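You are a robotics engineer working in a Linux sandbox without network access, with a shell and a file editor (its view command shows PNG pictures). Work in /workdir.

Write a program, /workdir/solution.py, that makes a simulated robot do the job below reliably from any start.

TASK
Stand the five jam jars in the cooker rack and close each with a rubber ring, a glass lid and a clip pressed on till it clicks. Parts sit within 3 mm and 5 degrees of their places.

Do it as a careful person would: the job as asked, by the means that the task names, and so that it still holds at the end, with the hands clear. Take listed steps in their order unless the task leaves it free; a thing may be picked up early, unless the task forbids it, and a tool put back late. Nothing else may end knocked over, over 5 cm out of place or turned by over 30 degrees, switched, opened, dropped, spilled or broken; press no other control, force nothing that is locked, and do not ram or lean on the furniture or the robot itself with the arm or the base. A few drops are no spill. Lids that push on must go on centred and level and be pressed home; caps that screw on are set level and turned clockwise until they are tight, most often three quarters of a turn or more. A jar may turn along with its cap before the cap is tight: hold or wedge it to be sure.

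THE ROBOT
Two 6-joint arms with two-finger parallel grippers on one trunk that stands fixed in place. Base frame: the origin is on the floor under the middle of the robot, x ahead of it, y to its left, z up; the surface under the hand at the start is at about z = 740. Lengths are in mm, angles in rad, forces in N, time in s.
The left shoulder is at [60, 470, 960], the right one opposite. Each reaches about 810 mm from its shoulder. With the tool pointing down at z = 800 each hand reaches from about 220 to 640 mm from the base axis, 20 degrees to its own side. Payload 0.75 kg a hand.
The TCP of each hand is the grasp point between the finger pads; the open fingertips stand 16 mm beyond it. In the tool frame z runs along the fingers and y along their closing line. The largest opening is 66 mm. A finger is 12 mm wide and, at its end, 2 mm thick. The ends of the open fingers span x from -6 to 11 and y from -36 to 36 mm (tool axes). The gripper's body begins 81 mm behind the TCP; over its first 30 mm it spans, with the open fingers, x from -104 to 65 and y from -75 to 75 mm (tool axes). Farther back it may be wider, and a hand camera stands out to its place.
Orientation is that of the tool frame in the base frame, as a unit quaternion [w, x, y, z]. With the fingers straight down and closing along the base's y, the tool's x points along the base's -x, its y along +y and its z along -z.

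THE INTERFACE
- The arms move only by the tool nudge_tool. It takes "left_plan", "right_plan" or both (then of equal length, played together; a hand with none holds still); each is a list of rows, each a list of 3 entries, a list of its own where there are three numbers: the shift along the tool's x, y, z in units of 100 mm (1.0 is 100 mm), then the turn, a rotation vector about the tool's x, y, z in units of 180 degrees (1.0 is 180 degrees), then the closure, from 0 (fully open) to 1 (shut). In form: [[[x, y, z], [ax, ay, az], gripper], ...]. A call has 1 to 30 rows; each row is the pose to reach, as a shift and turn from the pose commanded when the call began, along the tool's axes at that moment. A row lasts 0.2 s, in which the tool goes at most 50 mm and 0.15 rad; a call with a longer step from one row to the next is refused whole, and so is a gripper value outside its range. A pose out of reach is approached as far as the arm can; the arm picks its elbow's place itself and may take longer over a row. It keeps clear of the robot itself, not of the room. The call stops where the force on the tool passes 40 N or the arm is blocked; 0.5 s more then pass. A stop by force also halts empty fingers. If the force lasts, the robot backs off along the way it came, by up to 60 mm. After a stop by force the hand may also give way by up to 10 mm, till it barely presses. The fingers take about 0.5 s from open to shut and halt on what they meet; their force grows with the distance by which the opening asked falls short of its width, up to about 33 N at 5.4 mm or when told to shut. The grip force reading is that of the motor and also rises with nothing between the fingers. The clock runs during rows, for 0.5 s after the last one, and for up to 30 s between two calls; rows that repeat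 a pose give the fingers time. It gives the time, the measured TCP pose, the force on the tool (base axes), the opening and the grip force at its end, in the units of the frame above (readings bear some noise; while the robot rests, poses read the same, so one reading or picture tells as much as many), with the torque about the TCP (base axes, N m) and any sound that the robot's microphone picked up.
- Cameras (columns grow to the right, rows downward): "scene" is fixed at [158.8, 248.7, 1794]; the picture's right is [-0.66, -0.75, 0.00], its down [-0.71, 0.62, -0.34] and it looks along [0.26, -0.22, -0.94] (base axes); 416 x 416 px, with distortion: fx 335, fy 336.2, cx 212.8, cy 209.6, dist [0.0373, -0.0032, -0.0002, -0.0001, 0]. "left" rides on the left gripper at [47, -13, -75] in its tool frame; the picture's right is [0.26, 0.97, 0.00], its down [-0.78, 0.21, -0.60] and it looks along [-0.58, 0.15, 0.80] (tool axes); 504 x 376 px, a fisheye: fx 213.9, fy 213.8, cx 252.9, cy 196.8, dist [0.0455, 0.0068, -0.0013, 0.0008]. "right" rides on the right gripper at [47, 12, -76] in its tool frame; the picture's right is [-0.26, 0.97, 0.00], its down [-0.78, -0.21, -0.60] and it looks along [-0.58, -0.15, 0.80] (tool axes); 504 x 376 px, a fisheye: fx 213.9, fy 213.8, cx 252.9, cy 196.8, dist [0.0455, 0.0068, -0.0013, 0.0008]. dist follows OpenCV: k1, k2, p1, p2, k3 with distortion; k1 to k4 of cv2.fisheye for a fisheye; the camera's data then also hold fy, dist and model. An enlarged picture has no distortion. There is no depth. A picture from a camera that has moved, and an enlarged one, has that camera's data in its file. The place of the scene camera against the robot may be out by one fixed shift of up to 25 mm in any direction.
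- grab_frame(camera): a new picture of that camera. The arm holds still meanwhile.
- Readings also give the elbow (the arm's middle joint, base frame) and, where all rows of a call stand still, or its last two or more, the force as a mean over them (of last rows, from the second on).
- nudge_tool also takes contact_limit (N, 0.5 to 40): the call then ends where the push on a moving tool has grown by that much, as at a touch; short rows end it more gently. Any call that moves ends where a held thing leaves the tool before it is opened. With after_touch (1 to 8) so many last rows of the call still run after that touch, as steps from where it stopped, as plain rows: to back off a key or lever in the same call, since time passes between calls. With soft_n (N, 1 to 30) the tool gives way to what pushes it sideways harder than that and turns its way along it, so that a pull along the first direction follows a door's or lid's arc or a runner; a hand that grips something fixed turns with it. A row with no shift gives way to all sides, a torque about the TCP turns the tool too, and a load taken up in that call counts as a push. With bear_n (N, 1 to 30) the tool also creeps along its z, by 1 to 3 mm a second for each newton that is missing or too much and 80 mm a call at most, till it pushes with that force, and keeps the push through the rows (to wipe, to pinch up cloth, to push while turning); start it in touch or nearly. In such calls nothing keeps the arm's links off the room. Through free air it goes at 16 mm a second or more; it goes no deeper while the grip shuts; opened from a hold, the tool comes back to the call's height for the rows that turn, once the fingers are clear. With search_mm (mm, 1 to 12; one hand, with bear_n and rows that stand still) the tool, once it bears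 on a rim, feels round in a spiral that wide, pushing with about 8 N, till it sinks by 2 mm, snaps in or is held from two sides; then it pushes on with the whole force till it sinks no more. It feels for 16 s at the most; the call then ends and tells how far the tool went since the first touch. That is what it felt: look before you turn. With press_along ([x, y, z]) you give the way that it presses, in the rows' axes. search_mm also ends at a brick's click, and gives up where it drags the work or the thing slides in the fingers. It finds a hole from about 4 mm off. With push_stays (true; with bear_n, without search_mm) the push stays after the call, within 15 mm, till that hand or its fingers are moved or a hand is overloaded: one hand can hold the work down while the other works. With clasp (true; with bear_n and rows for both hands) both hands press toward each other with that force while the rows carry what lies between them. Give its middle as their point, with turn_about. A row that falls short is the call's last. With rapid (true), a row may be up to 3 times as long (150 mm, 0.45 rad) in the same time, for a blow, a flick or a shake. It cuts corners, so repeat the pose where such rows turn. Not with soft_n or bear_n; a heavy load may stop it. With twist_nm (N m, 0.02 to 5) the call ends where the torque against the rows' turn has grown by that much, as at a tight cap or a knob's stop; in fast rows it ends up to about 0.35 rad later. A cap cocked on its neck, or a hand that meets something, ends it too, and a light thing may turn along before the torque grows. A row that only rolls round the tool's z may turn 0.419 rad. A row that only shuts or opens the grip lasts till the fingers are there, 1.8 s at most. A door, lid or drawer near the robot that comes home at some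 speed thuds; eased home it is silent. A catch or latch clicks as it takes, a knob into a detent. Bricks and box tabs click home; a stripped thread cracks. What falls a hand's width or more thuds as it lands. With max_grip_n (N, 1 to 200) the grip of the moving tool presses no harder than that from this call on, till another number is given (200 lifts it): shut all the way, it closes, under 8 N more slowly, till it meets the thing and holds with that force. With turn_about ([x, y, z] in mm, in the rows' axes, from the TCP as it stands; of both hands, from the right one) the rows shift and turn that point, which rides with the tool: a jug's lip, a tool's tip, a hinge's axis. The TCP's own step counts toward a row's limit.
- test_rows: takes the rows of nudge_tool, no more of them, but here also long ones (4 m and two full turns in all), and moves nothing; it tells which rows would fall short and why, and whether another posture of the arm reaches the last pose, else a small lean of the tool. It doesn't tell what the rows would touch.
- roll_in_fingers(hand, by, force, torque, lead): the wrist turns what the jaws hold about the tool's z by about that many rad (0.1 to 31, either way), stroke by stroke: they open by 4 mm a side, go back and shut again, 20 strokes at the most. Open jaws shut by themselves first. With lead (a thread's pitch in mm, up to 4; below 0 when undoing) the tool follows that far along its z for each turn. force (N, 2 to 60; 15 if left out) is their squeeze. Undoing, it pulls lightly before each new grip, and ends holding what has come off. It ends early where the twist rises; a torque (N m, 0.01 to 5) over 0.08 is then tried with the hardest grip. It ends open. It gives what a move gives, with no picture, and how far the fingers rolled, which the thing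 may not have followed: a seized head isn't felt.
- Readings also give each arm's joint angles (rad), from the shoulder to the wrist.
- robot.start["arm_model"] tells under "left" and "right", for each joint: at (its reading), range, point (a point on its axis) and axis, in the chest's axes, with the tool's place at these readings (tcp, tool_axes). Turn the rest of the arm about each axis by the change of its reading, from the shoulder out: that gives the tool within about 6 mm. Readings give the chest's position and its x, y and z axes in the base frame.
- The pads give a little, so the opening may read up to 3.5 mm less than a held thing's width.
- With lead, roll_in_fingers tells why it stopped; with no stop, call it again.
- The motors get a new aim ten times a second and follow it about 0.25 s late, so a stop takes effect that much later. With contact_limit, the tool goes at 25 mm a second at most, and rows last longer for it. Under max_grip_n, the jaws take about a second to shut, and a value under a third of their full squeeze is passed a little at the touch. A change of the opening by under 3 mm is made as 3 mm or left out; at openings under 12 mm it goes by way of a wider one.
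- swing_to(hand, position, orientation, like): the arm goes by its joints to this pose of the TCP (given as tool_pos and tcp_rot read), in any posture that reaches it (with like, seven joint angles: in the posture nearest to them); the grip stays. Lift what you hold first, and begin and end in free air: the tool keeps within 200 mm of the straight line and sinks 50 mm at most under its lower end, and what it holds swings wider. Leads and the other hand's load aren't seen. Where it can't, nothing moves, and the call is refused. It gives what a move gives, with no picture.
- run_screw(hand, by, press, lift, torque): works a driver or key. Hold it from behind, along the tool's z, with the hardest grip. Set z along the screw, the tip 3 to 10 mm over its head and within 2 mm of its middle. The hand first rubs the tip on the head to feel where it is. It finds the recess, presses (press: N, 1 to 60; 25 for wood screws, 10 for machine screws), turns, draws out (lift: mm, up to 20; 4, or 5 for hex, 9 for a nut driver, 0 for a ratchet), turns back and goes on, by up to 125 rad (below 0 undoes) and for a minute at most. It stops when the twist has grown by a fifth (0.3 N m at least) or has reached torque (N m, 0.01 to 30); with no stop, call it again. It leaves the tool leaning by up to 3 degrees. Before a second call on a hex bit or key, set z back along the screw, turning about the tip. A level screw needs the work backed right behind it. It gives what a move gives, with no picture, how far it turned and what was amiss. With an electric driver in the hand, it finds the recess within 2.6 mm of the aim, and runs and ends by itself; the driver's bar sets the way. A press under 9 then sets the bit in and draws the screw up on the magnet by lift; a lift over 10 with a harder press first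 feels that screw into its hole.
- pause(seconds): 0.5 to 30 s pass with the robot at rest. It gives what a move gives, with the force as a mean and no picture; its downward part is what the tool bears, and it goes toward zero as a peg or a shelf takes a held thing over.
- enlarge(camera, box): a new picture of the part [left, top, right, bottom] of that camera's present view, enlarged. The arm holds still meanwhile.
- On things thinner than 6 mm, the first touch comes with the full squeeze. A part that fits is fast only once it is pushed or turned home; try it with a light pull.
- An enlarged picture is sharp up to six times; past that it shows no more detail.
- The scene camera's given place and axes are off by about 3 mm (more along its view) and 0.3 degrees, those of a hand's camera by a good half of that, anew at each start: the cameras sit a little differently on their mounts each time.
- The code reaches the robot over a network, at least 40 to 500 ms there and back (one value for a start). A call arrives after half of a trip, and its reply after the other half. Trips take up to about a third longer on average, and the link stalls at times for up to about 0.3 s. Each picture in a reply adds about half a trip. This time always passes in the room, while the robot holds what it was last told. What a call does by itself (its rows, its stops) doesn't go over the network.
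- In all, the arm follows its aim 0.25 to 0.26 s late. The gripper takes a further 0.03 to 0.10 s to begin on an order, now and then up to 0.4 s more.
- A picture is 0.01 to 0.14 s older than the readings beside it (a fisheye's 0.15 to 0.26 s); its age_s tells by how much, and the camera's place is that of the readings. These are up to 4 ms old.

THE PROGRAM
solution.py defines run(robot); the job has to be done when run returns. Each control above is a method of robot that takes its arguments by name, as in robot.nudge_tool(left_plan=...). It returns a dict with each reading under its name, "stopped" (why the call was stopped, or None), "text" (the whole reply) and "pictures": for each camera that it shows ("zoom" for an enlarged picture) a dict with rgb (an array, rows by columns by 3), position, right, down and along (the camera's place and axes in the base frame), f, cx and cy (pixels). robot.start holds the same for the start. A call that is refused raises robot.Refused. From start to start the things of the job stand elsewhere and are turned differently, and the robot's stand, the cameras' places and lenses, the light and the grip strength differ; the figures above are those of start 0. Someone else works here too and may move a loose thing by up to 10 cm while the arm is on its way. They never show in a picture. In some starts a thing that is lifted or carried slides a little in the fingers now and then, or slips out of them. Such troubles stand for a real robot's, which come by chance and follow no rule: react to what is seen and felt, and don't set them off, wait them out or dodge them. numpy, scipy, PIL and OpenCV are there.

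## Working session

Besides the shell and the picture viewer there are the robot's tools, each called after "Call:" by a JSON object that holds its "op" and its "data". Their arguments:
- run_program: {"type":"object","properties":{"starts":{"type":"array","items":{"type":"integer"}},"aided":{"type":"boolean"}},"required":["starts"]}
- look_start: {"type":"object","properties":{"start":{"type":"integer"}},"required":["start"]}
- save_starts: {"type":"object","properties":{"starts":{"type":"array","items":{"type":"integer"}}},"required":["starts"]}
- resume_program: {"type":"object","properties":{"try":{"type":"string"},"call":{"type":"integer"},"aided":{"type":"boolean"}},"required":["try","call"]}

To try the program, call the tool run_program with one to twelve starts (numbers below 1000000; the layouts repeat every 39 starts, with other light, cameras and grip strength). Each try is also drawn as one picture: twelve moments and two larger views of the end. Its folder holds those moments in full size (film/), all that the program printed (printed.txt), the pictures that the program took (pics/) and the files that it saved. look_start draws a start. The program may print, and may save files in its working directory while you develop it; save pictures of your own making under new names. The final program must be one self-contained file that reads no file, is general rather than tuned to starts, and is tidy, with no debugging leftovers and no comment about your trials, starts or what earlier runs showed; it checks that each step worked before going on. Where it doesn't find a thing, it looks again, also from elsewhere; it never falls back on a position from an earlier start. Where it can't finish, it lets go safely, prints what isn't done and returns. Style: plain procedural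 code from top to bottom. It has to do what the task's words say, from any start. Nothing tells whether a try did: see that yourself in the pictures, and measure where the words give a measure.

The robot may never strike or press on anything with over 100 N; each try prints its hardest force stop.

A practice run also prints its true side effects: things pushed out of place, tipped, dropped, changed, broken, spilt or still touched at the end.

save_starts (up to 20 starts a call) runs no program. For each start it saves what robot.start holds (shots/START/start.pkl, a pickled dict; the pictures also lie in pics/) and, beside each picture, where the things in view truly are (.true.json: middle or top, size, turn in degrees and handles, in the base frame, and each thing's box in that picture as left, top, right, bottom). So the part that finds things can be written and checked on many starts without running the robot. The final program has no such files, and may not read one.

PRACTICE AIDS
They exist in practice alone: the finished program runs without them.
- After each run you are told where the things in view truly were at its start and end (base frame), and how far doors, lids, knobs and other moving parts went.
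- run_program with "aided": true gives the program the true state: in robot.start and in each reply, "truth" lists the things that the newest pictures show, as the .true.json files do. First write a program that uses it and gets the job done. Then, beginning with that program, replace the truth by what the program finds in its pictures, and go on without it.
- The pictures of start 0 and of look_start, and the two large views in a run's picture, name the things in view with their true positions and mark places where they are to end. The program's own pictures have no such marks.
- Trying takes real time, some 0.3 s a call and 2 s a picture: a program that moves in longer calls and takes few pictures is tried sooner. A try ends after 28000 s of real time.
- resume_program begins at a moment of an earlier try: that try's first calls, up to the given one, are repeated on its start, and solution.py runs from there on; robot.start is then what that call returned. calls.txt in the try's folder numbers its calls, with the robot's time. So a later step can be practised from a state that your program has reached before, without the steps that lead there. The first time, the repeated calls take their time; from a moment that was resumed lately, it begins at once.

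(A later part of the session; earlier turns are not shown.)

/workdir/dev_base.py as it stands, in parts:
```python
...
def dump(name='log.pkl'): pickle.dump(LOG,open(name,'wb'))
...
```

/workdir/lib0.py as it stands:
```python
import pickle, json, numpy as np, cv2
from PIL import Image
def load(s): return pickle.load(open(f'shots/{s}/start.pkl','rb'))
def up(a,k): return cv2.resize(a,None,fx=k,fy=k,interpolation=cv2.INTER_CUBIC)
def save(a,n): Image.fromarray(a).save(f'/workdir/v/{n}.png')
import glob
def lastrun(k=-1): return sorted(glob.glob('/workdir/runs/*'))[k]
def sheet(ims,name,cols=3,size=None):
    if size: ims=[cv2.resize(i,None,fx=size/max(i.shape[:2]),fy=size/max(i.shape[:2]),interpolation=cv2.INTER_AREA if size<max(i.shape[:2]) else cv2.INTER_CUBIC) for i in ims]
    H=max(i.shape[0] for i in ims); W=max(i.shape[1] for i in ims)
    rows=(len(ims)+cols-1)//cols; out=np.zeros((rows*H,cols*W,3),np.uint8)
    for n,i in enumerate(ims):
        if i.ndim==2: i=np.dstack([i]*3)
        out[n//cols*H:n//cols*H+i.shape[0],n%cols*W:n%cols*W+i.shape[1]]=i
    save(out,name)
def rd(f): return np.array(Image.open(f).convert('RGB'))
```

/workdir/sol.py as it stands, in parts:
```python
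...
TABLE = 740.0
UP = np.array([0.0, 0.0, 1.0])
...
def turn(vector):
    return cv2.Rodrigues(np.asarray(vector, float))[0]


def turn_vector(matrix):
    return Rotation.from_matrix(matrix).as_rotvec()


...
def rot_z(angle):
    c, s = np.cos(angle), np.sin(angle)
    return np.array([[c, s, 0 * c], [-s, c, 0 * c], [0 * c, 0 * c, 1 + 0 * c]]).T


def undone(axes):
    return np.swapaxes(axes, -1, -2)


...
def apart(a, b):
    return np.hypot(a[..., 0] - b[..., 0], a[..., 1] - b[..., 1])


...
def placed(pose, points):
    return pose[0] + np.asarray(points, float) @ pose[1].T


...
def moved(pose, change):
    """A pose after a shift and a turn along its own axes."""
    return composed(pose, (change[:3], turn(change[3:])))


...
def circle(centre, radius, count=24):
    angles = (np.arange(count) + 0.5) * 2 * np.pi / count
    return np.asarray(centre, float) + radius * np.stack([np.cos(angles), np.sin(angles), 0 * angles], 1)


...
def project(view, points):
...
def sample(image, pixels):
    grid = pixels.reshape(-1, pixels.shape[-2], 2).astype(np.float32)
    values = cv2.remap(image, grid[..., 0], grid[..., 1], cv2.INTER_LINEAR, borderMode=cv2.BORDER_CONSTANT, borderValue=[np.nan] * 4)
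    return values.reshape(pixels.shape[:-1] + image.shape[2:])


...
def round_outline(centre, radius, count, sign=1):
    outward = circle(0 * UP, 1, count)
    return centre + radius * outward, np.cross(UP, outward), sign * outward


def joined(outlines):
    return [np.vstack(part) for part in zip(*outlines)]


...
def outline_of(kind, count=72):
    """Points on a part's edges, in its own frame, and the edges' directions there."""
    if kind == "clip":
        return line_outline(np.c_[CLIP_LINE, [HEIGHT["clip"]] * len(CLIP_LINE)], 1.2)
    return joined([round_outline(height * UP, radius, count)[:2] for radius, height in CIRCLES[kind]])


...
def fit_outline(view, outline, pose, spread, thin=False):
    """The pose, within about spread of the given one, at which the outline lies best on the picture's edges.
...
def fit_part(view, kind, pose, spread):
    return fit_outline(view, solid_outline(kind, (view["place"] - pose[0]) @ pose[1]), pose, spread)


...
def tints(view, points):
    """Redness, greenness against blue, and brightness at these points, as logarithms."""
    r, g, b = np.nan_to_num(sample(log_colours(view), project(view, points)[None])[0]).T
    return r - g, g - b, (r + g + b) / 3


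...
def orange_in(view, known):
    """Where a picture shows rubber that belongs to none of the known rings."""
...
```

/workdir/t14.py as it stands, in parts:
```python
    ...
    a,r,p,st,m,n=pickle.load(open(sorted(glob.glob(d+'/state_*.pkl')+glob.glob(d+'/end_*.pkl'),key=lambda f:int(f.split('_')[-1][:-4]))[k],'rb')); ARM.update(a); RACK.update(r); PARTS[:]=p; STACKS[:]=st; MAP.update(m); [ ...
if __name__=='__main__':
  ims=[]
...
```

View /workdir/v/a.png

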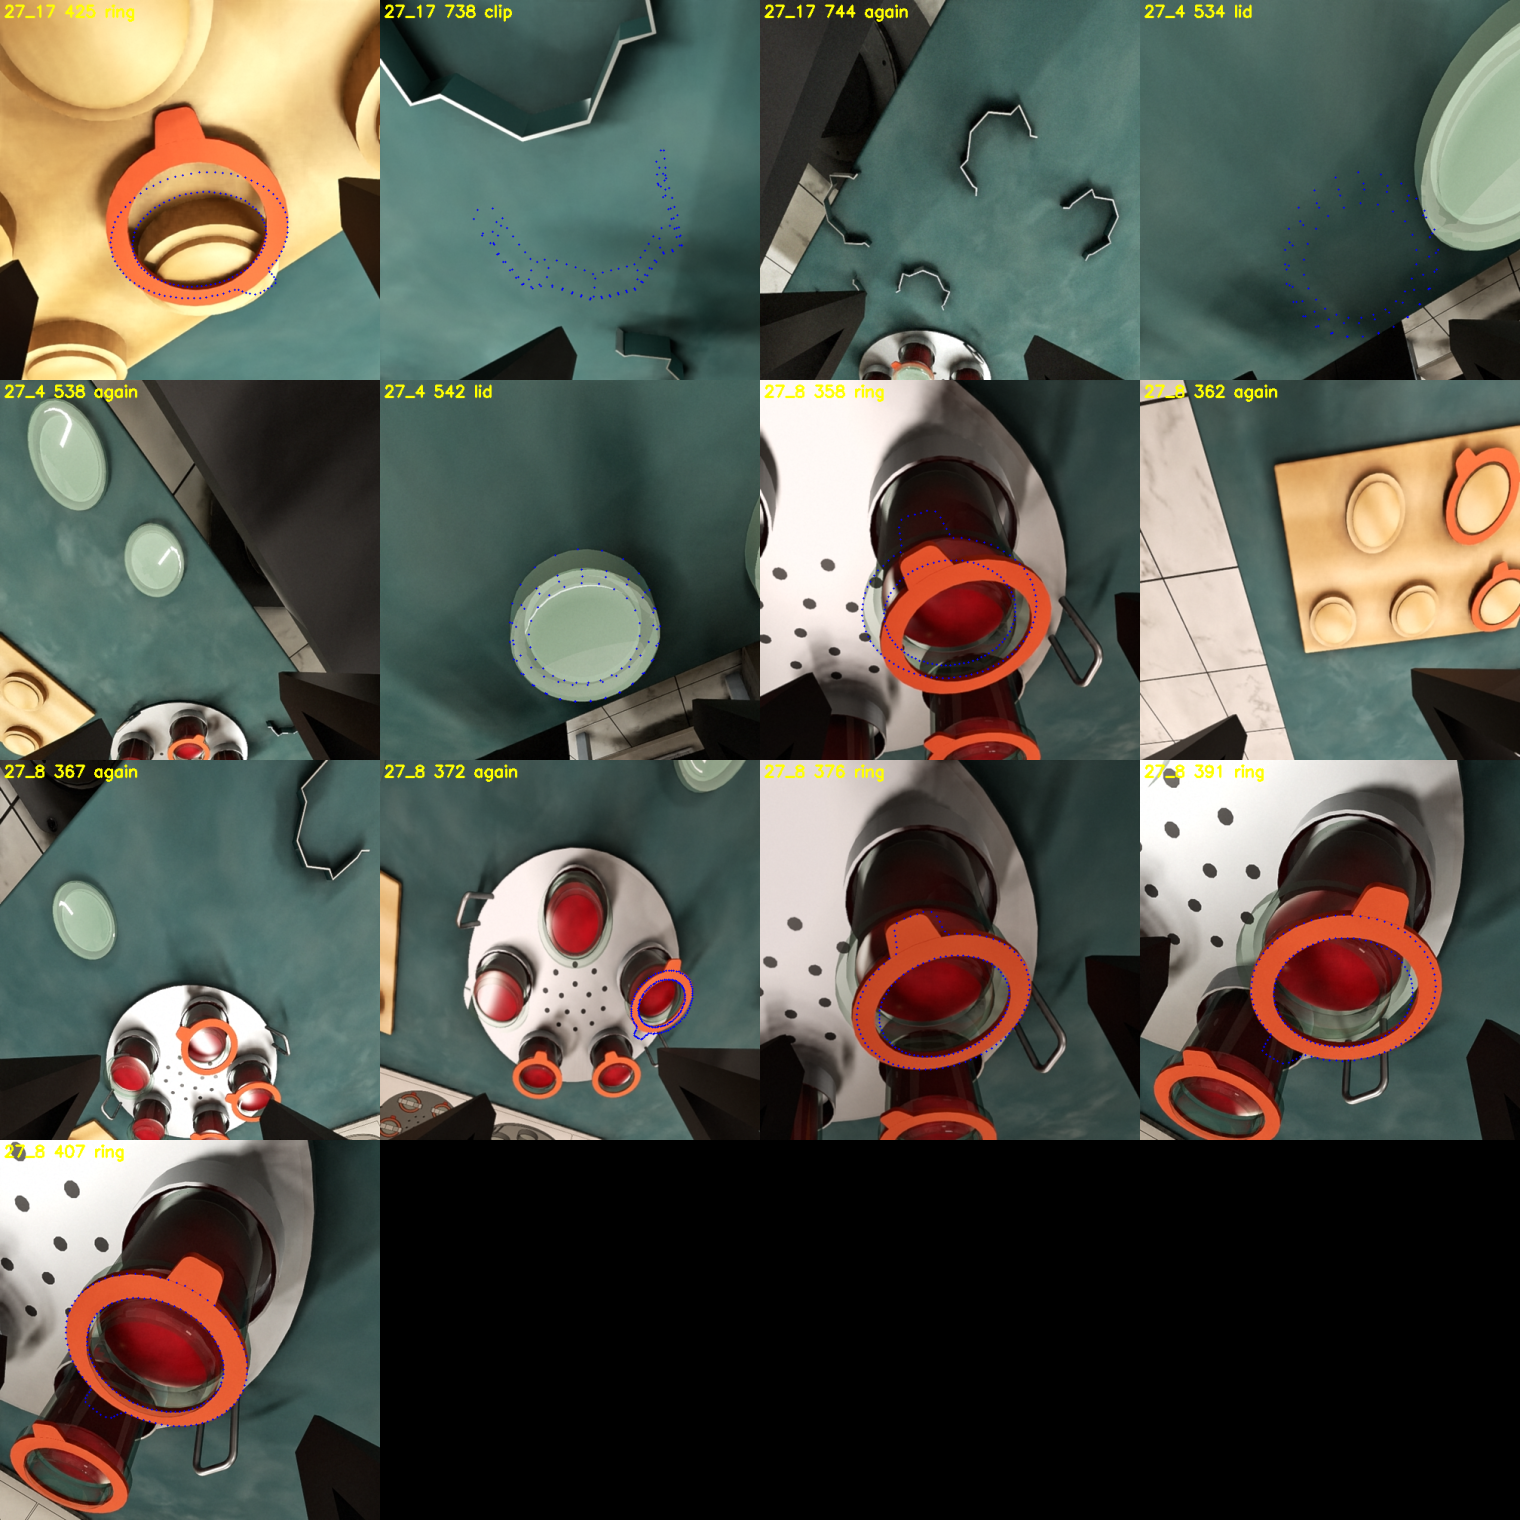

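```bash
cd /workdir && cat > t38.py <<'E'
import glob,pickle
from sol import *
np.set_printoptions(precision=2,suppress=True,linewidth=200)
D=[]
for d in sorted(glob.glob('runs/02[6-7]_start*')):
    V=pickle.load(open(d+'/views.pkl','rb')); R=[];W=[];J=[]
    for v in V:
        for what,kind,pose,q,exp in v.get('notes',[]):
            if what=='sight':
                D.append(dict({k:x for k,x in v.items() if k not in('fits','notes')},run=d[5:],kind=kind,pose=pose,quality=q,near=exp))
                if kind=='ring' and q>.9:
                    R.append(np.array(tints(v,placed(pose,circle(2*UP,24.6)))).T)
                    if abs(pose[0][2]-760)<4: W.append(np.array(tints(v,placed(pose,np.vstack([circle(-10*UP,r,90) for r in (42,46)]+[circle(5*UP,r,60) for r in (8,16)])))).T)
                if kind=='jar': J.append(np.array(tints(v,placed(pose,circle(49*UP,12)))).T)
    R,W,J=map(np.vstack,(R,W,J))
    print(d[5:],'ring rg',np.percentile(R[:,0],[2,50,98]),'gb',np.percentile(R[:,1],[2,50,98]),'wood rg',np.percentile(W[:,0],[50,90,98]),'gb',np.percentile(W[:,1],[50,98]),'jam',np.percentile(J[:,0],50).round(2),np.percentile(J[:,1],[50,95]))
pickle.dump(D,open('sights.pkl','wb')); print(len(D))
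E
OMP_NUM_THREADS=1 timeout 550 python3 t38.py; ls -la sights.pkl; df -h . | tail -1; free -g | head -2
```

```text
026_start0 ring rg [0.42 0.62 0.84] gb [0.38 0.44 0.47] wood rg [0.1  0.14 0.27] gb [0.24 0.41] jam 0.96 [-0.02  0.06]
026_start1 ring rg [0.6  0.73 0.87] gb [0.41 0.46 0.49] wood rg [0.12 0.17 0.25] gb [0.3  0.46] jam 0.91 [-0.    0.08]
026_start2 ring rg [0.48 0.64 0.84] gb [0.41 0.46 0.5 ] wood rg [0.11 0.2  0.6 ] gb [0.29 0.47] jam 0.81 [-0.    0.07]
026_start3 ring rg [0.51 0.63 0.75] gb [0.4  0.46 0.5 ] wood rg [0.11 0.26 0.61] gb [0.3 0.5] jam 0.93 [-0.01  0.07]
026_start4 ring rg [0.53 0.74 0.93] gb [0.44 0.5  0.53] wood rg [0.13 0.21 0.3 ] gb [0.3  0.51] jam 0.86 [-0.05  0.04]
026_start5 ring rg [0.49 0.68 0.84] gb [0.39 0.45 0.47] wood rg [0.1  0.15 0.29] gb [0.26 0.43] jam 0.97 [-0.04  0.04]
026_start6 ring rg [0.43 0.57 0.84] gb [0.4  0.46 0.48] wood rg [0.1  0.18 0.37] gb [0.27 0.46] jam 1.08 [-0.05  0.04]
026_start7 ring rg [0.6  0.71 0.83] gb [0.43 0.49 0.51] wood rg [0.19 0.25 0.54] gb [0.35 0.5 ] jam 0.92 [-0.01  0.07]
027_start1 ring rg [0.57 0.71 0.9 ] gb [0.41 0.46 0.49] wood rg [0.12 0.17 0.28] gb [0.31 0.46] jam 0.9 [-0.    0.08]
027_start10 ring rg [0.59 0.73 0.91] gb [0.38 0.45 0.47] wood rg [0.17 0.24 0.7 ] gb [0.3  0.45] jam 0.92 [-0.01  0.07]
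027_start11 ring rg [0.49 0.58 0.79] gb [0.37 0.42 0.45] wood rg [0.1  0.15 0.55] gb [0.23 0.43] jam 0.73 [-0.02  0.05]
027_start12 ring rg [0.48 0.59 0.8 ] gb [0.32 0.37 0.42] wood rg [0.07 0.12 0.42] gb [0.19 0.36] jam 0.86 [-0.06  0.02]
027_start13 ring rg [0.54 0.64 0.85] gb [0.37 0.42 0.44] wood rg [0.13 0.17 0.47] gb [0.24 0.41] jam 0.81 [-0.08  0.  ]
027_start14 ring rg [-0.    0.67  0.94] gb [0.06 0.48 0.5 ] wood rg [0.16 0.22 0.29] gb [0.29 0.47] jam 0.94 [0.   0.08]
027_start15 ring rg [0.44 0.61 0.84] gb [0.4  0.46 0.49] wood rg [0.1  0.16 0.25] gb [0.27 0.45] jam 0.96 [-0.05  0.04]
027_start16 ring rg [0.44 0.65 0.85] gb [0.42 0.48 0.52] wood rg [0.15 0.2  0.3 ] gb [0.28 0.47] jam 0.91 [-0.02  0.07]
027_start17 ring rg [0.44 0.76 1.04] gb [0.44 0.49 0.54] wood rg [0.12 0.24 0.45] gb [0.34 0.55] jam 0.93 [0.01 0.1 ]
027_start4 ring rg [0.53 0.74 0.96] gb [0.45 0.5  0.53] wood rg [0.13 0.2  0.3 ] gb [0.3  0.51] jam 0.91 [-0.05  0.04]
027_start8 ring rg [0.56 0.72 0.88] gb [0.4  0.47 0.5 ] wood rg [0.18 0.23 0.61] gb [0.3  0.48] jam 1.03 [-0.    0.07]
027_start9 ring rg [0.56 0.7  0.83] gb [0.41 0.45 0.48] wood rg [0.14 0.21 0.47] gb [0.29 0.46] jam 0.97 [-0.07  0.03]
915
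-rw-r--r-- 1 agent agent 930892282 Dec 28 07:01 sights.pkl
/dev/vda        252G   11G   71G  13% /
               total        used        free      shared  buff/cache   available
Mem:               3           0           1           0           1           3
```

```bash
cd /workdir && python3 - <<'E'
import pickle
D=pickle.load(open('sights.pkl','rb'))
for k in ('jar','ring','lid','clip'):
    S=[v for v in D if v['kind']==k]; print(k,len(S),S[0]['rgb'].shape); pickle.dump(S,open(f'sights_{k}.pkl','wb'))
E
rm sights.pkl; cat > t39.py <<'E'
import pickle,time
from sol import *
np.set_printoptions(precision=2,suppress=True,linewidth=200)
S=pickle.load(open('sights_clip.pkl','rb')); R=[]
for i,v in enumerate(S):
    if v['quality']>.8 and i%6: continue
    v['fingers']=v['fingers'].astype(np.float32)
    t=time.time(); p,q=fit_part(v,'clip',v['near'],[2.5,2.5,2,0,0,.05]); 
    off=moved(v['near'],np.array([6,5,0,0,0,.1])); p2,q2=fit_part(v,'clip',off,[2.5,2.5,2,0,0,.05])
    print(v['run'],v['call'],round(v['quality'],2),round(q,2),'wrong',round(q2,2),p[0]-v['pose'][0],np.degrees(turn_vector(p[1]@v['pose'][1].T)),'near',p[0]-v['near'][0],round(time.time()-t,1))
E
OMP_NUM_THREADS=1 timeout 550 python3 t39.py
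```

```text
jar 210 (504, 504, 3)
ring 246 (504, 504, 3)
lid 231 (504, 504, 3)
clip 228 (504, 504, 3)
026_start0 598 0.97 0.92 wrong 0.61 [-0.17 -0.14  0.91] [0.   0.   0.12] near [-0.47  0.67  0.43] 0.2
026_start0 753 0.99 0.89 wrong 0.66 [-0.02  0.06 -0.05] [0.   0.   0.24] near [ 1.19 -0.09 -0.05] 0.2
026_start0 795 0.69 0.88 wrong 0.67 [0.05 0.01 0.14] [0.   0.   0.16] near [ 0.42 -0.01 -0.07] 0.2
026_start2 775 0.94 0.95 wrong 0.72 [-0.3   0.13  0.23] [0.   0.   0.68] near [0.96 0.31 0.56] 0.2
026_start2 900 1.0 0.94 wrong 0.74 [-0.09  0.09 -0.12] [0.   0.   0.32] near [ 0.65  0.44 -0.13] 0.2
026_start2 956 0.62 0.87 wrong 0.77 [-0.2   0.08  0.06] [ 0.    0.   -0.32] near [ 2.24 -0.23  0.31] 0.2
026_start3 784 0.89 0.95 wrong 0.89 [-0.11  0.06  0.62] [0.   0.   0.33] near [1.8  0.61 0.25] 0.2
026_start4 579 1.0 0.86 wrong 0.74 [-0.19 -0.1  -0.05] [0.   0.   0.19] near [-0.24  0.11  0.57] 0.2
026_start4 698 0.98 0.95 wrong 0.59 [-0.19  0.12 -0.13] [ 0.    0.   -0.15] near [-0.04 -0.78 -0.28] 0.2
026_start5 750 1.0 0.82 wrong 0.68 [ 0.01 -0.03 -0.02] [0.   0.   0.12] near [-1.12 -0.97  0.44] 0.2
026_start6 547 1.0 0.93 wrong 0.64 [-0.11  0.06  0.11] [ 0.    0.   -0.06] near [-0.14 -0.11  0.65] 0.2
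026_start6 716 0.99 0.92 wrong 0.44 [ 0.08 -0.09 -0.15] [0.   0.   0.18] near [1.56 0.56 0.25] 0.2
026_start7 617 1.0 0.96 wrong 0.49 [-0.06 -0.01 -0.06] [0.   0.   0.14] near [0.81 0.65 0.46] 0.2
026_start7 769 0.94 0.9 wrong 0.46 [-0.03 -0.49  0.93] [0.   0.   0.23] near [-0.24 -0.4   0.72] 0.2
027_start1 659 1.0 0.9 wrong 0.89 [-0.03  0.12  0.02] [0.   0.   0.01] near [ 1.35 -1.31  0.54] 0.2
027_start10 586 1.0 0.94 wrong 0.7 [0.   0.03 0.14] [0.   0.   0.28] near [-0.2   0.51  0.38] 0.2
027_start10 747 0.91 0.86 wrong 0.66 [0.07 0.06 0.35] [ 0.    0.   -0.15] near [2.04 0.24 0.53] 0.2
027_start11 733 0.55 0.96 wrong 0.72 [-0.06  0.13 -0.86] [0.   0.   0.73] near [0.15 1.05 0.32] 0.2
027_start11 741 0.53 0.97 wrong 0.73 [-0.03  0.08 -0.8 ] [0.   0.   0.65] near [0.08 0.94 0.48] 0.2
027_start11 749 0.46 0.96 wrong 0.72 [-0.61  0.22 -0.15] [ 0.    0.   -0.98] near [0.1  1.1  0.35] 0.2
027_start11 757 0.6 0.95 wrong 0.79 [ 0.08 -0.44 -0.05] [0.   0.   0.62] near [-0.25  1.22  0.43] 0.2
027_start12 584 0.98 0.93 wrong 0.56 [-0.21 -0.13 -0.1 ] [ 0.    0.   -0.03] near [-0.52 -0.05  0.8 ] 0.2
027_start12 693 0.98 0.94 wrong 0.8 [-0.2   0.04  0.31] [0.   0.   0.36] near [1.07 1.63 0.88] 0.2
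027_start12 777 0.98 0.92 wrong 0.67 [ 0.07  0.05 -0.21] [ 0.    0.   -0.02] near [0.19 0.37 0.23] 0.1
027_start12 857 1.0 0.89 wrong 0.65 [-0.14 -0.05  0.26] [ 0.    0.   -0.54] near [-2.18 -0.34  0.41] 0.2
027_start12 982 1.0 0.92 wrong 0.83 [-0.03 -0.02 -0.05] [ 0.    0.   -0.04] near [1.09 1.38 0.32] 0.2
027_start13 712 1.0 0.88 wrong 0.56 [ 0.02  0.03 -0.05] [ 0.    0.   -0.06] near [-0.44 -1.57  1.08] 0.2
027_start14 579 1.0 0.94 wrong 0.66 [-0.13 -0.03 -0.07] [0.   0.   0.11] near [0.03 0.04 1.56] 0.2
027_start14 674 0.42 0.92 wrong 0.72 [ 0.16 -0.13  0.33] [0.   0.   0.73] near [ 0.2  -0.17  0.61] 0.2
027_start14 682 0.45 0.91 wrong 0.75 [ 0.32 -0.21  0.44] [0.   0.   0.96] near [0.07 0.24 0.74] 0.2
027_start14 690 0.51 0.93 wrong 0.74 [ 0.28 -0.52  0.25] [0.   0.   1.51] near [0.13 0.16 0.86] 0.2
027_start14 698 0.47 0.93 wrong 0.75 [-0.15  0.28  0.31] [ 0.    0.   -0.22] near [-0.09  0.29  0.78] 0.2
027_start15 599 0.99 0.91 wrong 0.5 [-0.1   0.04  0.02] [0.   0.   0.14] near [ 0.5  -0.87  0.06] 0.2
027_start15 725 1.0 0.88 wrong 0.72 [-0.01 -0.    0.04] [0.   0.   0.12] near [0.52 0.78 0.54] 0.2
027_start16 546 1.0 0.93 wrong 0.39 [-0.33  0.04  0.18] [0.   0.   0.49] near [-0.9  -0.79  0.54] 0.2
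027_start16 670 1.0 0.96 wrong 0.83 [-0.25 -0.16 -0.04] [0.   0.   0.02] near [ 0.75 -0.   -0.11] 0.2
027_start16 791 1.0 0.94 wrong 0.71 [-0.12 -0.05 -0.03] [0.   0.   0.04] near [-0.31  1.23 -0.02] 0.2
027_start17 738 0.0 0.0 wrong 0.0 [-1.38 -2.18  0.03] [ 0.    0.   -0.36] near [-1.23 -1.5   0.12] 0.2
027_start17 850 1.0 0.89 wrong 0.72 [ 0.06 -0.16  0.57] [0.   0.   0.14] near [ 0.78 -0.34  1.17] 0.2
027_start17 975 0.3 0.93 wrong 0.78 [ 0.87 -0.57  1.58] [0.  0.  1.1] near [ 0.1  -1.45  0.46] 0.2
027_start17 983 0.29 0.94 wrong 0.71 [ 1.8  -0.51  2.92] [0.   0.   0.38] near [ 0.08 -0.83  0.58] 0.2
027_start17 991 0.27 0.89 wrong 0.78 [ 1.01 -0.69  1.82] [0.   0.   1.29] near [ 0.17 -1.01  0.39] 0.2
027_start17 999 0.44 0.95 wrong 0.78 [0.34 0.52 1.31] [0.   0.   0.94] near [ 0.2  -0.59  0.14] 0.2
027_start17 1007 0.37 0.9 wrong 0.58 [ 0.28 -0.78  1.04] [0.   0.   1.81] near [ 0.22 -0.99  0.69] 0.2
027_start17 1015 0.46 0.94 wrong 0.77 [0.23 0.65 1.09] [0.   0.   0.64] near [ 0.36 -0.54  0.35] 0.2
027_start17 1023 0.26 0.96 wrong 0.77 [0.19 0.21 1.2 ] [0.   0.   1.38] near [-0.08 -0.88  0.36] 0.2
027_start17 1031 0.55 0.94 wrong 0.8 [0.08 0.3  1.41] [0.   0.   0.84] near [ 0.05 -0.84  0.24] 0.2
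027_start17 1039 0.27 0.92 wrong 0.71 [ 0.51 -0.69  1.37] [0.   0.   0.72] near [ 0.37 -1.74 -0.15] 0.2
027_start4 667 1.0 0.92 wrong 0.75 [-0.1   0.08 -0.12] [0.   0.   0.13] near [ 0.59  0.57 -0.17] 0.2
027_start4 830 0.98 0.88 wrong 0.68 [-0.09  0.06 -0.08] [ 0.    0.   -0.02] near [-0.83  0.94  0.88] 0.2
027_start8 705 1.0 0.94 wrong 0.79 [-0.07  0.02  0.12] [0.   0.   0.15] near [-0.67 -0.71  0.32] 0.2
027_start8 840 1.0 0.89 wrong 0.72 [-0.19 -0.28 -0.38] [0.   0.   0.01] near [-0.79 -1.9   0.23] 0.2
027_start9 158 1.0 0.91 wrong 0.32 [ 0.34  0.25 -0.31] [ 0.    0.   -0.12] near [ 0.61 -0.02  0.01] 0.2
027_start9 787 1.0 0.91 wrong 0.71 [-0.03 -0.1  -0.03] [0.   0.   0.13] near [ 0.28 -0.1   0.08] 0.2
```

```bash
cd /workdir && cat > t40.py <<'E'
import pickle,time,re
from sol import *
np.set_printoptions(precision=2,suppress=True,linewidth=200)
def sil(eye,ro=28,ri=21.2):
    outer,inner=round_outline(2*UP,ro,120),round_outline(2*UP,ri,120,-1)
    points,along,outward=joined([outer,inner])
    return points-2*UP*(((eye-points)*outward).sum(1)>0)[:,None],along
S=pickle.load(open('sights_ring.pkl','rb')); R=[]
for i,v in enumerate(S[::2]):
    if v['quality']<.9: continue
    v['fingers']=v['fingers'].astype(np.float32)
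    eye=(v['place']-v['pose'][0])@v['pose'][1]
    p,q=fit_outline(v,sil(eye),v['pose'],[2.5,2.5,2,0,0,0]); p2,q2=fit_outline(v,sil(eye),p,[3,3,3,.15,.15,0]); p3,q3=fit_outline(v,outline_of('ring'),v['pose'],[3,3,3,.15,.15,0])
    z=min((760,808,740),key=lambda z:abs(z-p[0][2]))
    R.append([v['quality'],q,v['pose'][0][2]-z,p[0][2]-z,apart(p[0],v['pose'][0]),np.degrees(np.arccos(p2[1][2,2])),p2[0][2]-z,np.degrees(np.arccos(p3[1][2,2])),p3[0][2]-z])
    if abs(R[-1][2])>2 or abs(R[-1][3])>2: print(v['run'],v['call'],np.array(R[-1]))
R=np.array(R); print(len(R),R.mean(0),R.std(0),R.min(0),R.max(0),sep='\n')
E
OMP_NUM_THREADS=1 timeout 550 python3 t40.py
```

```text
026_start1 330 [0.99 0.96 3.61 3.75 0.33 8.18 3.65 7.49 3.68]
026_start2 280 [ 0.97  0.95 -1.48 -2.33  1.69  1.96 -2.68  0.57 -1.84]
026_start2 495 [ 0.94  0.97 -2.   -2.13  0.04 24.22 -2.31 24.64 -2.14]
026_start3 334 [0.98 0.97 4.81 4.25 0.37 8.55 4.19 8.62 4.24]
026_start3 373 [0.99 0.97 4.39 4.4  0.04 9.83 4.36 9.97 4.36]
026_start5 407 [0.97 0.96 2.74 3.1  0.19 6.97 3.27 7.07 3.4 ]
027_start17 585 [ 0.96  0.96  2.76  3.41  0.16 12.35  3.6  12.81  2.8 ]
027_start8 437 [ 0.98  0.96 -2.08 -2.11  0.19  1.26 -2.54  0.42 -2.1 ]
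118
[0.97 0.96 0.23 0.14 0.35 1.37 0.02 1.2  0.11]
[0.01 0.03 0.91 1.01 0.6  3.31 1.06 3.41 0.96]
[ 0.94  0.82 -2.08 -2.33  0.01  0.05 -2.68  0.05 -2.14]
[ 1.    0.98  4.81  4.4   2.62 24.22  4.36 24.64  4.36]
```

```bash
cd /workdir && cat > t41.py <<'E'
import pickle,time,re,sys
from sol import *
from lib0 import *
np.set_printoptions(precision=1,suppress=True,linewidth=200)
def loose_ring(views, near, within, known, seed=2):
    masks, rng = [orange_in(view, known) for view in views], np.random.default_rng(seed)
    for mask, view in zip(masks, views):
        mask[view["fingers"] > 0] = np.nan

    def orange(points):
        return np.mean([np.nan_to_num(sample(mask, project(view, points)), nan=0.3) for mask, view in zip(masks, views)], 0)

    points = near + rng.uniform(-1, 1, (500, 500, 3)) * [within + 25, within + 25, 50]
    points = points[(orange(points) > 0.7) & (points[..., 2] > TABLE - 5)]
    if len(points) < 10:
        return None
    band = circle(UP, 24.6, 20)
    tilts = rot_z(rng.uniform(0, 2 * np.pi, 20000))[:, :, 0] * 1.5 * rng.uniform(0, 1, (20000, 1)) ** 1.5
    tries = np.c_[rng.choice(points, 20000) - Rotation.from_rotvec(tilts).apply(rng.choice(band, 20000)), tilts]
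    for step in (3.4, 3.4, 2.7, 2, 1.5, 1.2, 1, 0.8, 0.7, 0.6):
        axes = undone(Rotation.from_rotvec(tries[:, 3:]).as_matrix())
        on, off = (np.vstack([circle(UP, 21.2 + s, 20), circle(UP, 28 - s, 21)]) for s in (step, -step))
        scores = (orange(tries[:, None, :3] + on @ axes) - orange(tries[:, None, :3] + off @ axes)).mean(1)
        best = tries[np.argsort(-scores)[:60]]
        tries = np.vstack([best, np.repeat(best, 50, 0) + rng.normal(0, 0.5, (3000, 1)) * (rng.choice(best, 3000) - rng.choice(best, 3000))
                           + step * rng.normal(0, [.3, .3, .5, 0.02, 0.02, 0], (3000, 6))])
    return (best[0, :3], turn(best[0, 3:])), scores.max()
C={}
def get(a):
    r,c=a.split('/'); r='runs/0'+r.replace('_','_start')
    if r not in C: C.clear(); C[r]=pickle.load(open(r+'/views.pkl','rb'))
    return [dict(v,fingers=v['fingers'].astype(np.float32)) for v in C[r] if v['call'] in map(int,c.split(','))]
def drawn(v,pose,txt):
    im=v['rgb'].copy()
    for p in project(v,placed(pose,outline_of('ring')[0])): cv2.circle(im,tuple(np.int32(np.clip(p,-9,999).round())),1,(0,0,255),-1)
    cv2.putText(im,txt,(5,22),0,.7,(255,255,0),2); return im
if __name__=='__main__':
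  ims=[]
  for a,near in (('27_14/427',(608,-207,749)),('27_14/432',(608,-207,749)),('27_14/411,436',(608,-207,749)),('27_14/411,420,436',(608,-207,749)),('27_17/425',(537,-354,760)),('27_17/487',(537,-354,760)),('27_17/421',(537,-354,760)),('27_17/585',None),('27_8/358',(503,32,808)),('27_8/372',(503,32,808)),('27_8/376',(503,32,808)),('27_8/391',(503,32,808)),('27_8/407',(503,32,808)),('26_2/495',None),('26_3/334',None),('26_1/330',None)):
    V=get(a); near=V[0]['notes'][0][2][0] if near is None else np.array(near,float)
    for seed in (1,2):
        t=time.time(); pose,s=loose_ring(V,near,20,[],seed); t=time.time()-t
        p2,q=fit_outline(V[0],outline_of('ring'),pose,[2,2,2,.08,.08,0])
        print(a,round(s,2),pose[0],np.degrees(pose[1][:2,2]),'|',round(q,2),p2[0],np.degrees(p2[1][:2,2]),round(t,1))
    ims.append(drawn(V[0],p2,a))
  sheet(ims,'a',4,380)
E
OMP_NUM_THREADS=1 timeout 550 python3 t41.py
```

```text
27_14/427 0.34 [ 604.7 -206.8  756.9] [-5.9 29.8] | 0.97 [ 605.  -206.6  756.1] [-5.6 31.7] 0.4
27_14/427 0.35 [ 604.8 -206.7  756.5] [-5.9 29.4] | 0.97 [ 605.1 -206.5  755.7] [-5.8 31.5] 0.3
27_14/432 0.36 [ 605.1 -205.6  756.1] [-5.9 31.7] | 0.97 [ 605.2 -206.6  755.8] [-5.9 31.5] 0.3
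27_14/432 0.37 [ 604.9 -205.6  755.8] [-6.7 31.7] | 0.97 [ 605.2 -206.6  755.8] [-5.8 31.5] 0.3
27_14/411,436 0.23 [ 604.5 -206.1  756.7] [-3.4 30.5] | 0.97 [ 604.6 -207.2  756.6] [-4.7 29.6] 0.4
27_14/411,436 0.23 [ 604.8 -206.1  756.4] [-3.7 30.5] | 0.97 [ 604.8 -207.1  756.4] [-5.2 29.4] 0.5
27_14/411,420,436 0.2 [ 605.1 -206.   755.5] [-3.8 30.1] | 0.97 [ 605.3 -206.8  755.3] [-5.2 29.3] 0.5
27_14/411,420,436 0.2 [ 605.  -206.   755.3] [-4.2 30.2] | 0.97 [ 605.2 -206.8  755.4] [-5.6 29.1] 0.6
27_17/425 0.54 [ 536.7 -353.   760.7] [-15.3   9.7] | 0.96 [ 537.5 -353.5  759.1] [-16.2  10.2] 0.4
27_17/425 0.54 [ 536.7 -353.   760.8] [-14.8   9.6] | 0.96 [ 537.4 -353.4  759.3] [-15.9  10.1] 0.2
27_17/487 0.54 [ 537.  -353.3  760.5] [-15.1  10.2] | 0.96 [ 537.6 -353.6  759.1] [-16.1  10.4] 0.2
27_17/487 0.54 [ 537.1 -353.4  760.2] [-15.6   9.9] | 0.96 [ 537.6 -353.5  759.2] [-16.1  10.2] 0.2Traceback (most recent call last):
  File "/workdir/t41.py", line 42, in <module>
    t=time.time(); pose,s=loose_ring(V,near,20,[],seed); t=time.time()-t
                   ^^^^^^
TypeError: cannot unpack non-iterable NoneType object
```

View /workdir/v/a.png

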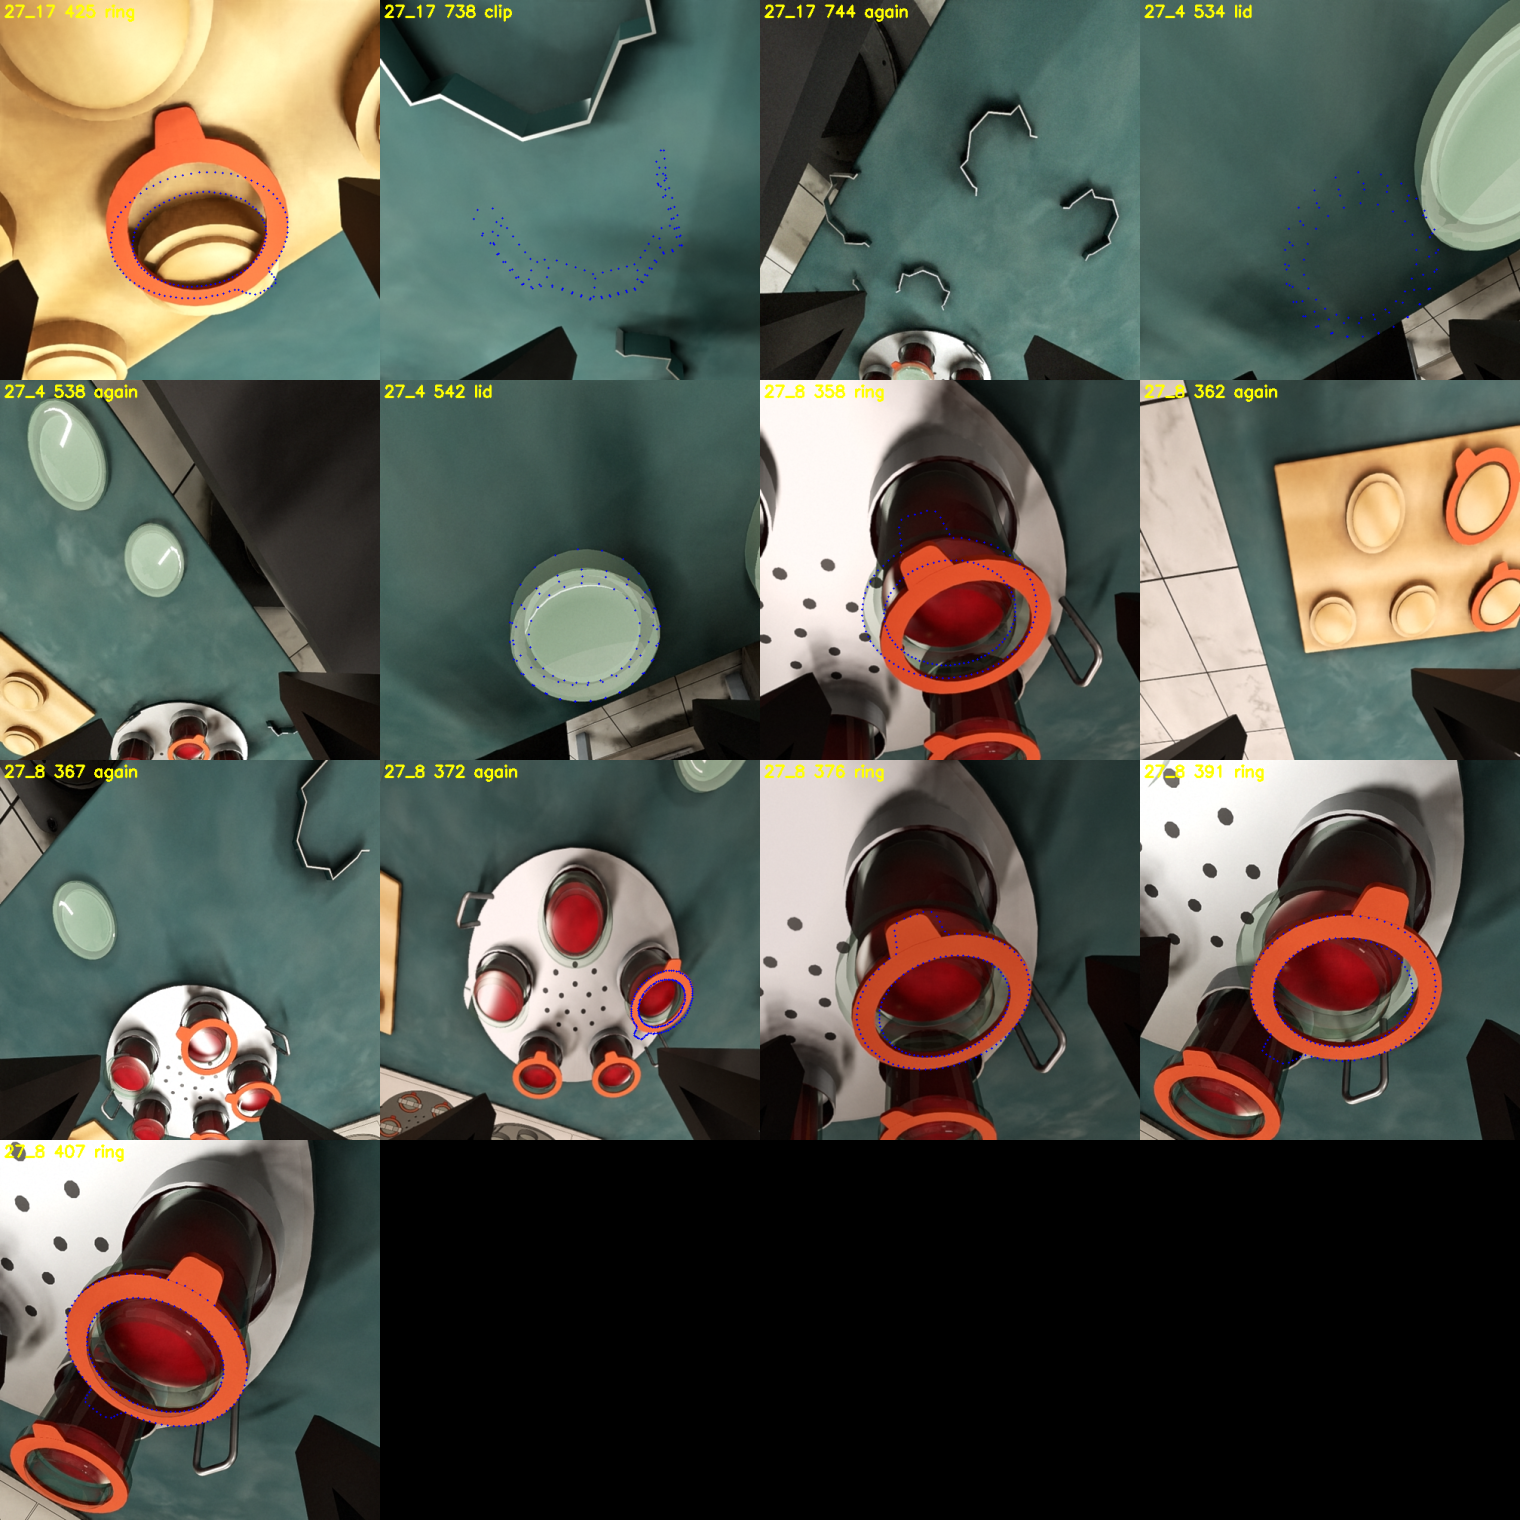

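```bash
cd /workdir && sed -i "s|('27_17/421',(537,-354,760)),||; s|('27_14/432',(608,-207,749)),('27_14/411,436',(608,-207,749)),|('27_14/411',(608,-207,749)),('27_14/436',(608,-207,749)),|; s|('27_17/487',(537,-354,760)),||" t41.py && OMP_NUM_THREADS=1 timeout 550 python3 t41.py
```

```text
27_14/427 0.34 [ 604.7 -206.8  756.9] [-5.9 29.8] | 0.97 [ 605.  -206.6  756.1] [-5.6 31.7] 0.3
27_14/427 0.35 [ 604.8 -206.7  756.5] [-5.9 29.4] | 0.97 [ 605.1 -206.5  755.7] [-5.8 31.5] 0.2
27_14/411 0.21 [ 603.9 -206.7  757.4] [-5.3 31.2] | 0.97 [ 604.2 -207.5  757.5] [-5.4 29.9] 0.2
27_14/411 0.22 [ 601.5 -209.3  759.3] [-23.3 -50.6] | 0.94 [ 601.  -208.9  760. ] [-19.9 -50.9] 0.2
27_14/436 0.29 [ 601.1 -209.3  763.3] [-16.3 -39.6] | 0.97 [ 603.  -207.4  763.3] [-19.  -40.5] 0.2
27_14/436 0.29 [ 601.1 -209.3  763.7] [-16.9 -39.6] | 0.97 [ 602.9 -207.5  763.6] [-19.1 -40.6] 0.2
27_14/411,420,436 0.2 [ 605.1 -206.   755.5] [-3.8 30.1] | 0.97 [ 605.3 -206.8  755.3] [-5.2 29.3] 0.5
27_14/411,420,436 0.2 [ 605.  -206.   755.3] [-4.2 30.2] | 0.97 [ 605.2 -206.8  755.4] [-5.6 29.1] 0.5
27_17/425 0.54 [ 536.7 -353.   760.7] [-15.3   9.7] | 0.96 [ 537.5 -353.5  759.1] [-16.2  10.2] 0.2
27_17/425 0.54 [ 536.7 -353.   760.8] [-14.8   9.6] | 0.96 [ 537.4 -353.4  759.3] [-15.9  10.1] 0.2
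27_17/585 0.89 [ 381.3 -111.1  811.9] [-11.8   2.6] | 0.96 [ 381.5 -111.2  810.9] [-12.3   2.4] 0.2
27_17/585 0.89 [ 381.4 -111.2  811.6] [-12.4   3.1] | 0.96 [ 381.5 -111.2  810.8] [-12.    2.6] 0.2
27_8/358 0.56 [505.5  34.9 812.3] [5.8 9.5] | 0.99 [505.7  34.9 811.9] [1.7 9.3] 0.3
27_8/358 0.55 [506.2  35.1 812.7] [1.1 9. ] | 0.98 [506.   34.9 811.6] [1.5 9.2] 0.3
27_8/372 0.35 [505.5  34.6 811.7] [1.6 5.4] | 0.97 [505.5  35.1 811.6] [3.1 8.2] 0.3
27_8/372 0.35 [505.5  34.5 812.1] [1.6 5.4] | 0.97 [505.4  35.  811.8] [3.2 8.2] 0.3
27_8/376 0.54 [505.8  35.3 813. ] [1.7 9.3] | 0.99 [505.5  35.  812. ] [1.8 9.4] 0.3
27_8/376 0.54 [505.8  35.4 812.9] [1.3 9.7] | 0.99 [505.5  35.  812.1] [1.8 9.4] 0.3
27_8/391 0.58 [501.4  39.5 812.5] [-6.3 11.4] | 0.97 [501.2  39.1 811.8] [-5.6 11.1] 0.3
27_8/391 0.58 [501.3  39.5 812.6] [-6.2 11.3] | 0.97 [501.3  39.1 811.8] [-5.5 11. ] 0.3
27_8/407 0.56 [504.8  31.3 809.4] [-0.3  0.1] | 0.99 [504.7  31.4 808.2] [-0.1 -0.2] 0.2
27_8/407 0.56 [504.9  31.5 809.1] [-0.5  0. ] | 0.99 [504.9  31.5 808. ] [-0.2 -0.2] 0.2
26_2/495 0.44 [ 468.1 -329.6  759.7] [-23.9   2.7] | 0.95 [ 468.5 -329.6  758.1] [-23.8   2.5] 0.2
26_2/495 0.57 [ 473.8 -331.2  757.6] [ 49.4 -16. ] | 0.69 [ 472.5 -330.8  756.2] [ 49.1 -16.9] 0.2
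26_3/334 0.6 [579.7 168.2 813.1] [ 4.5 -6.6] | 0.98 [579.7 168.3 812.3] [ 3.9 -7.6] 0.3
26_3/334 0.61 [579.8 168.  812.8] [ 4.6 -6.6] | 0.98 [579.7 168.3 812.3] [ 3.9 -7.6] 0.2
26_1/330 0.6 [557.2  -5.8 812.4] [-7.7 -2.9] | 0.99 [556.8  -5.9 811.9] [-6.7 -3. ] 0.3
26_1/330 0.6 [556.6  -6.  812.2] [-3.8 -3.1] | 0.99 [556.7  -5.9 812. ] [-6.6 -3. ] 0.2
```

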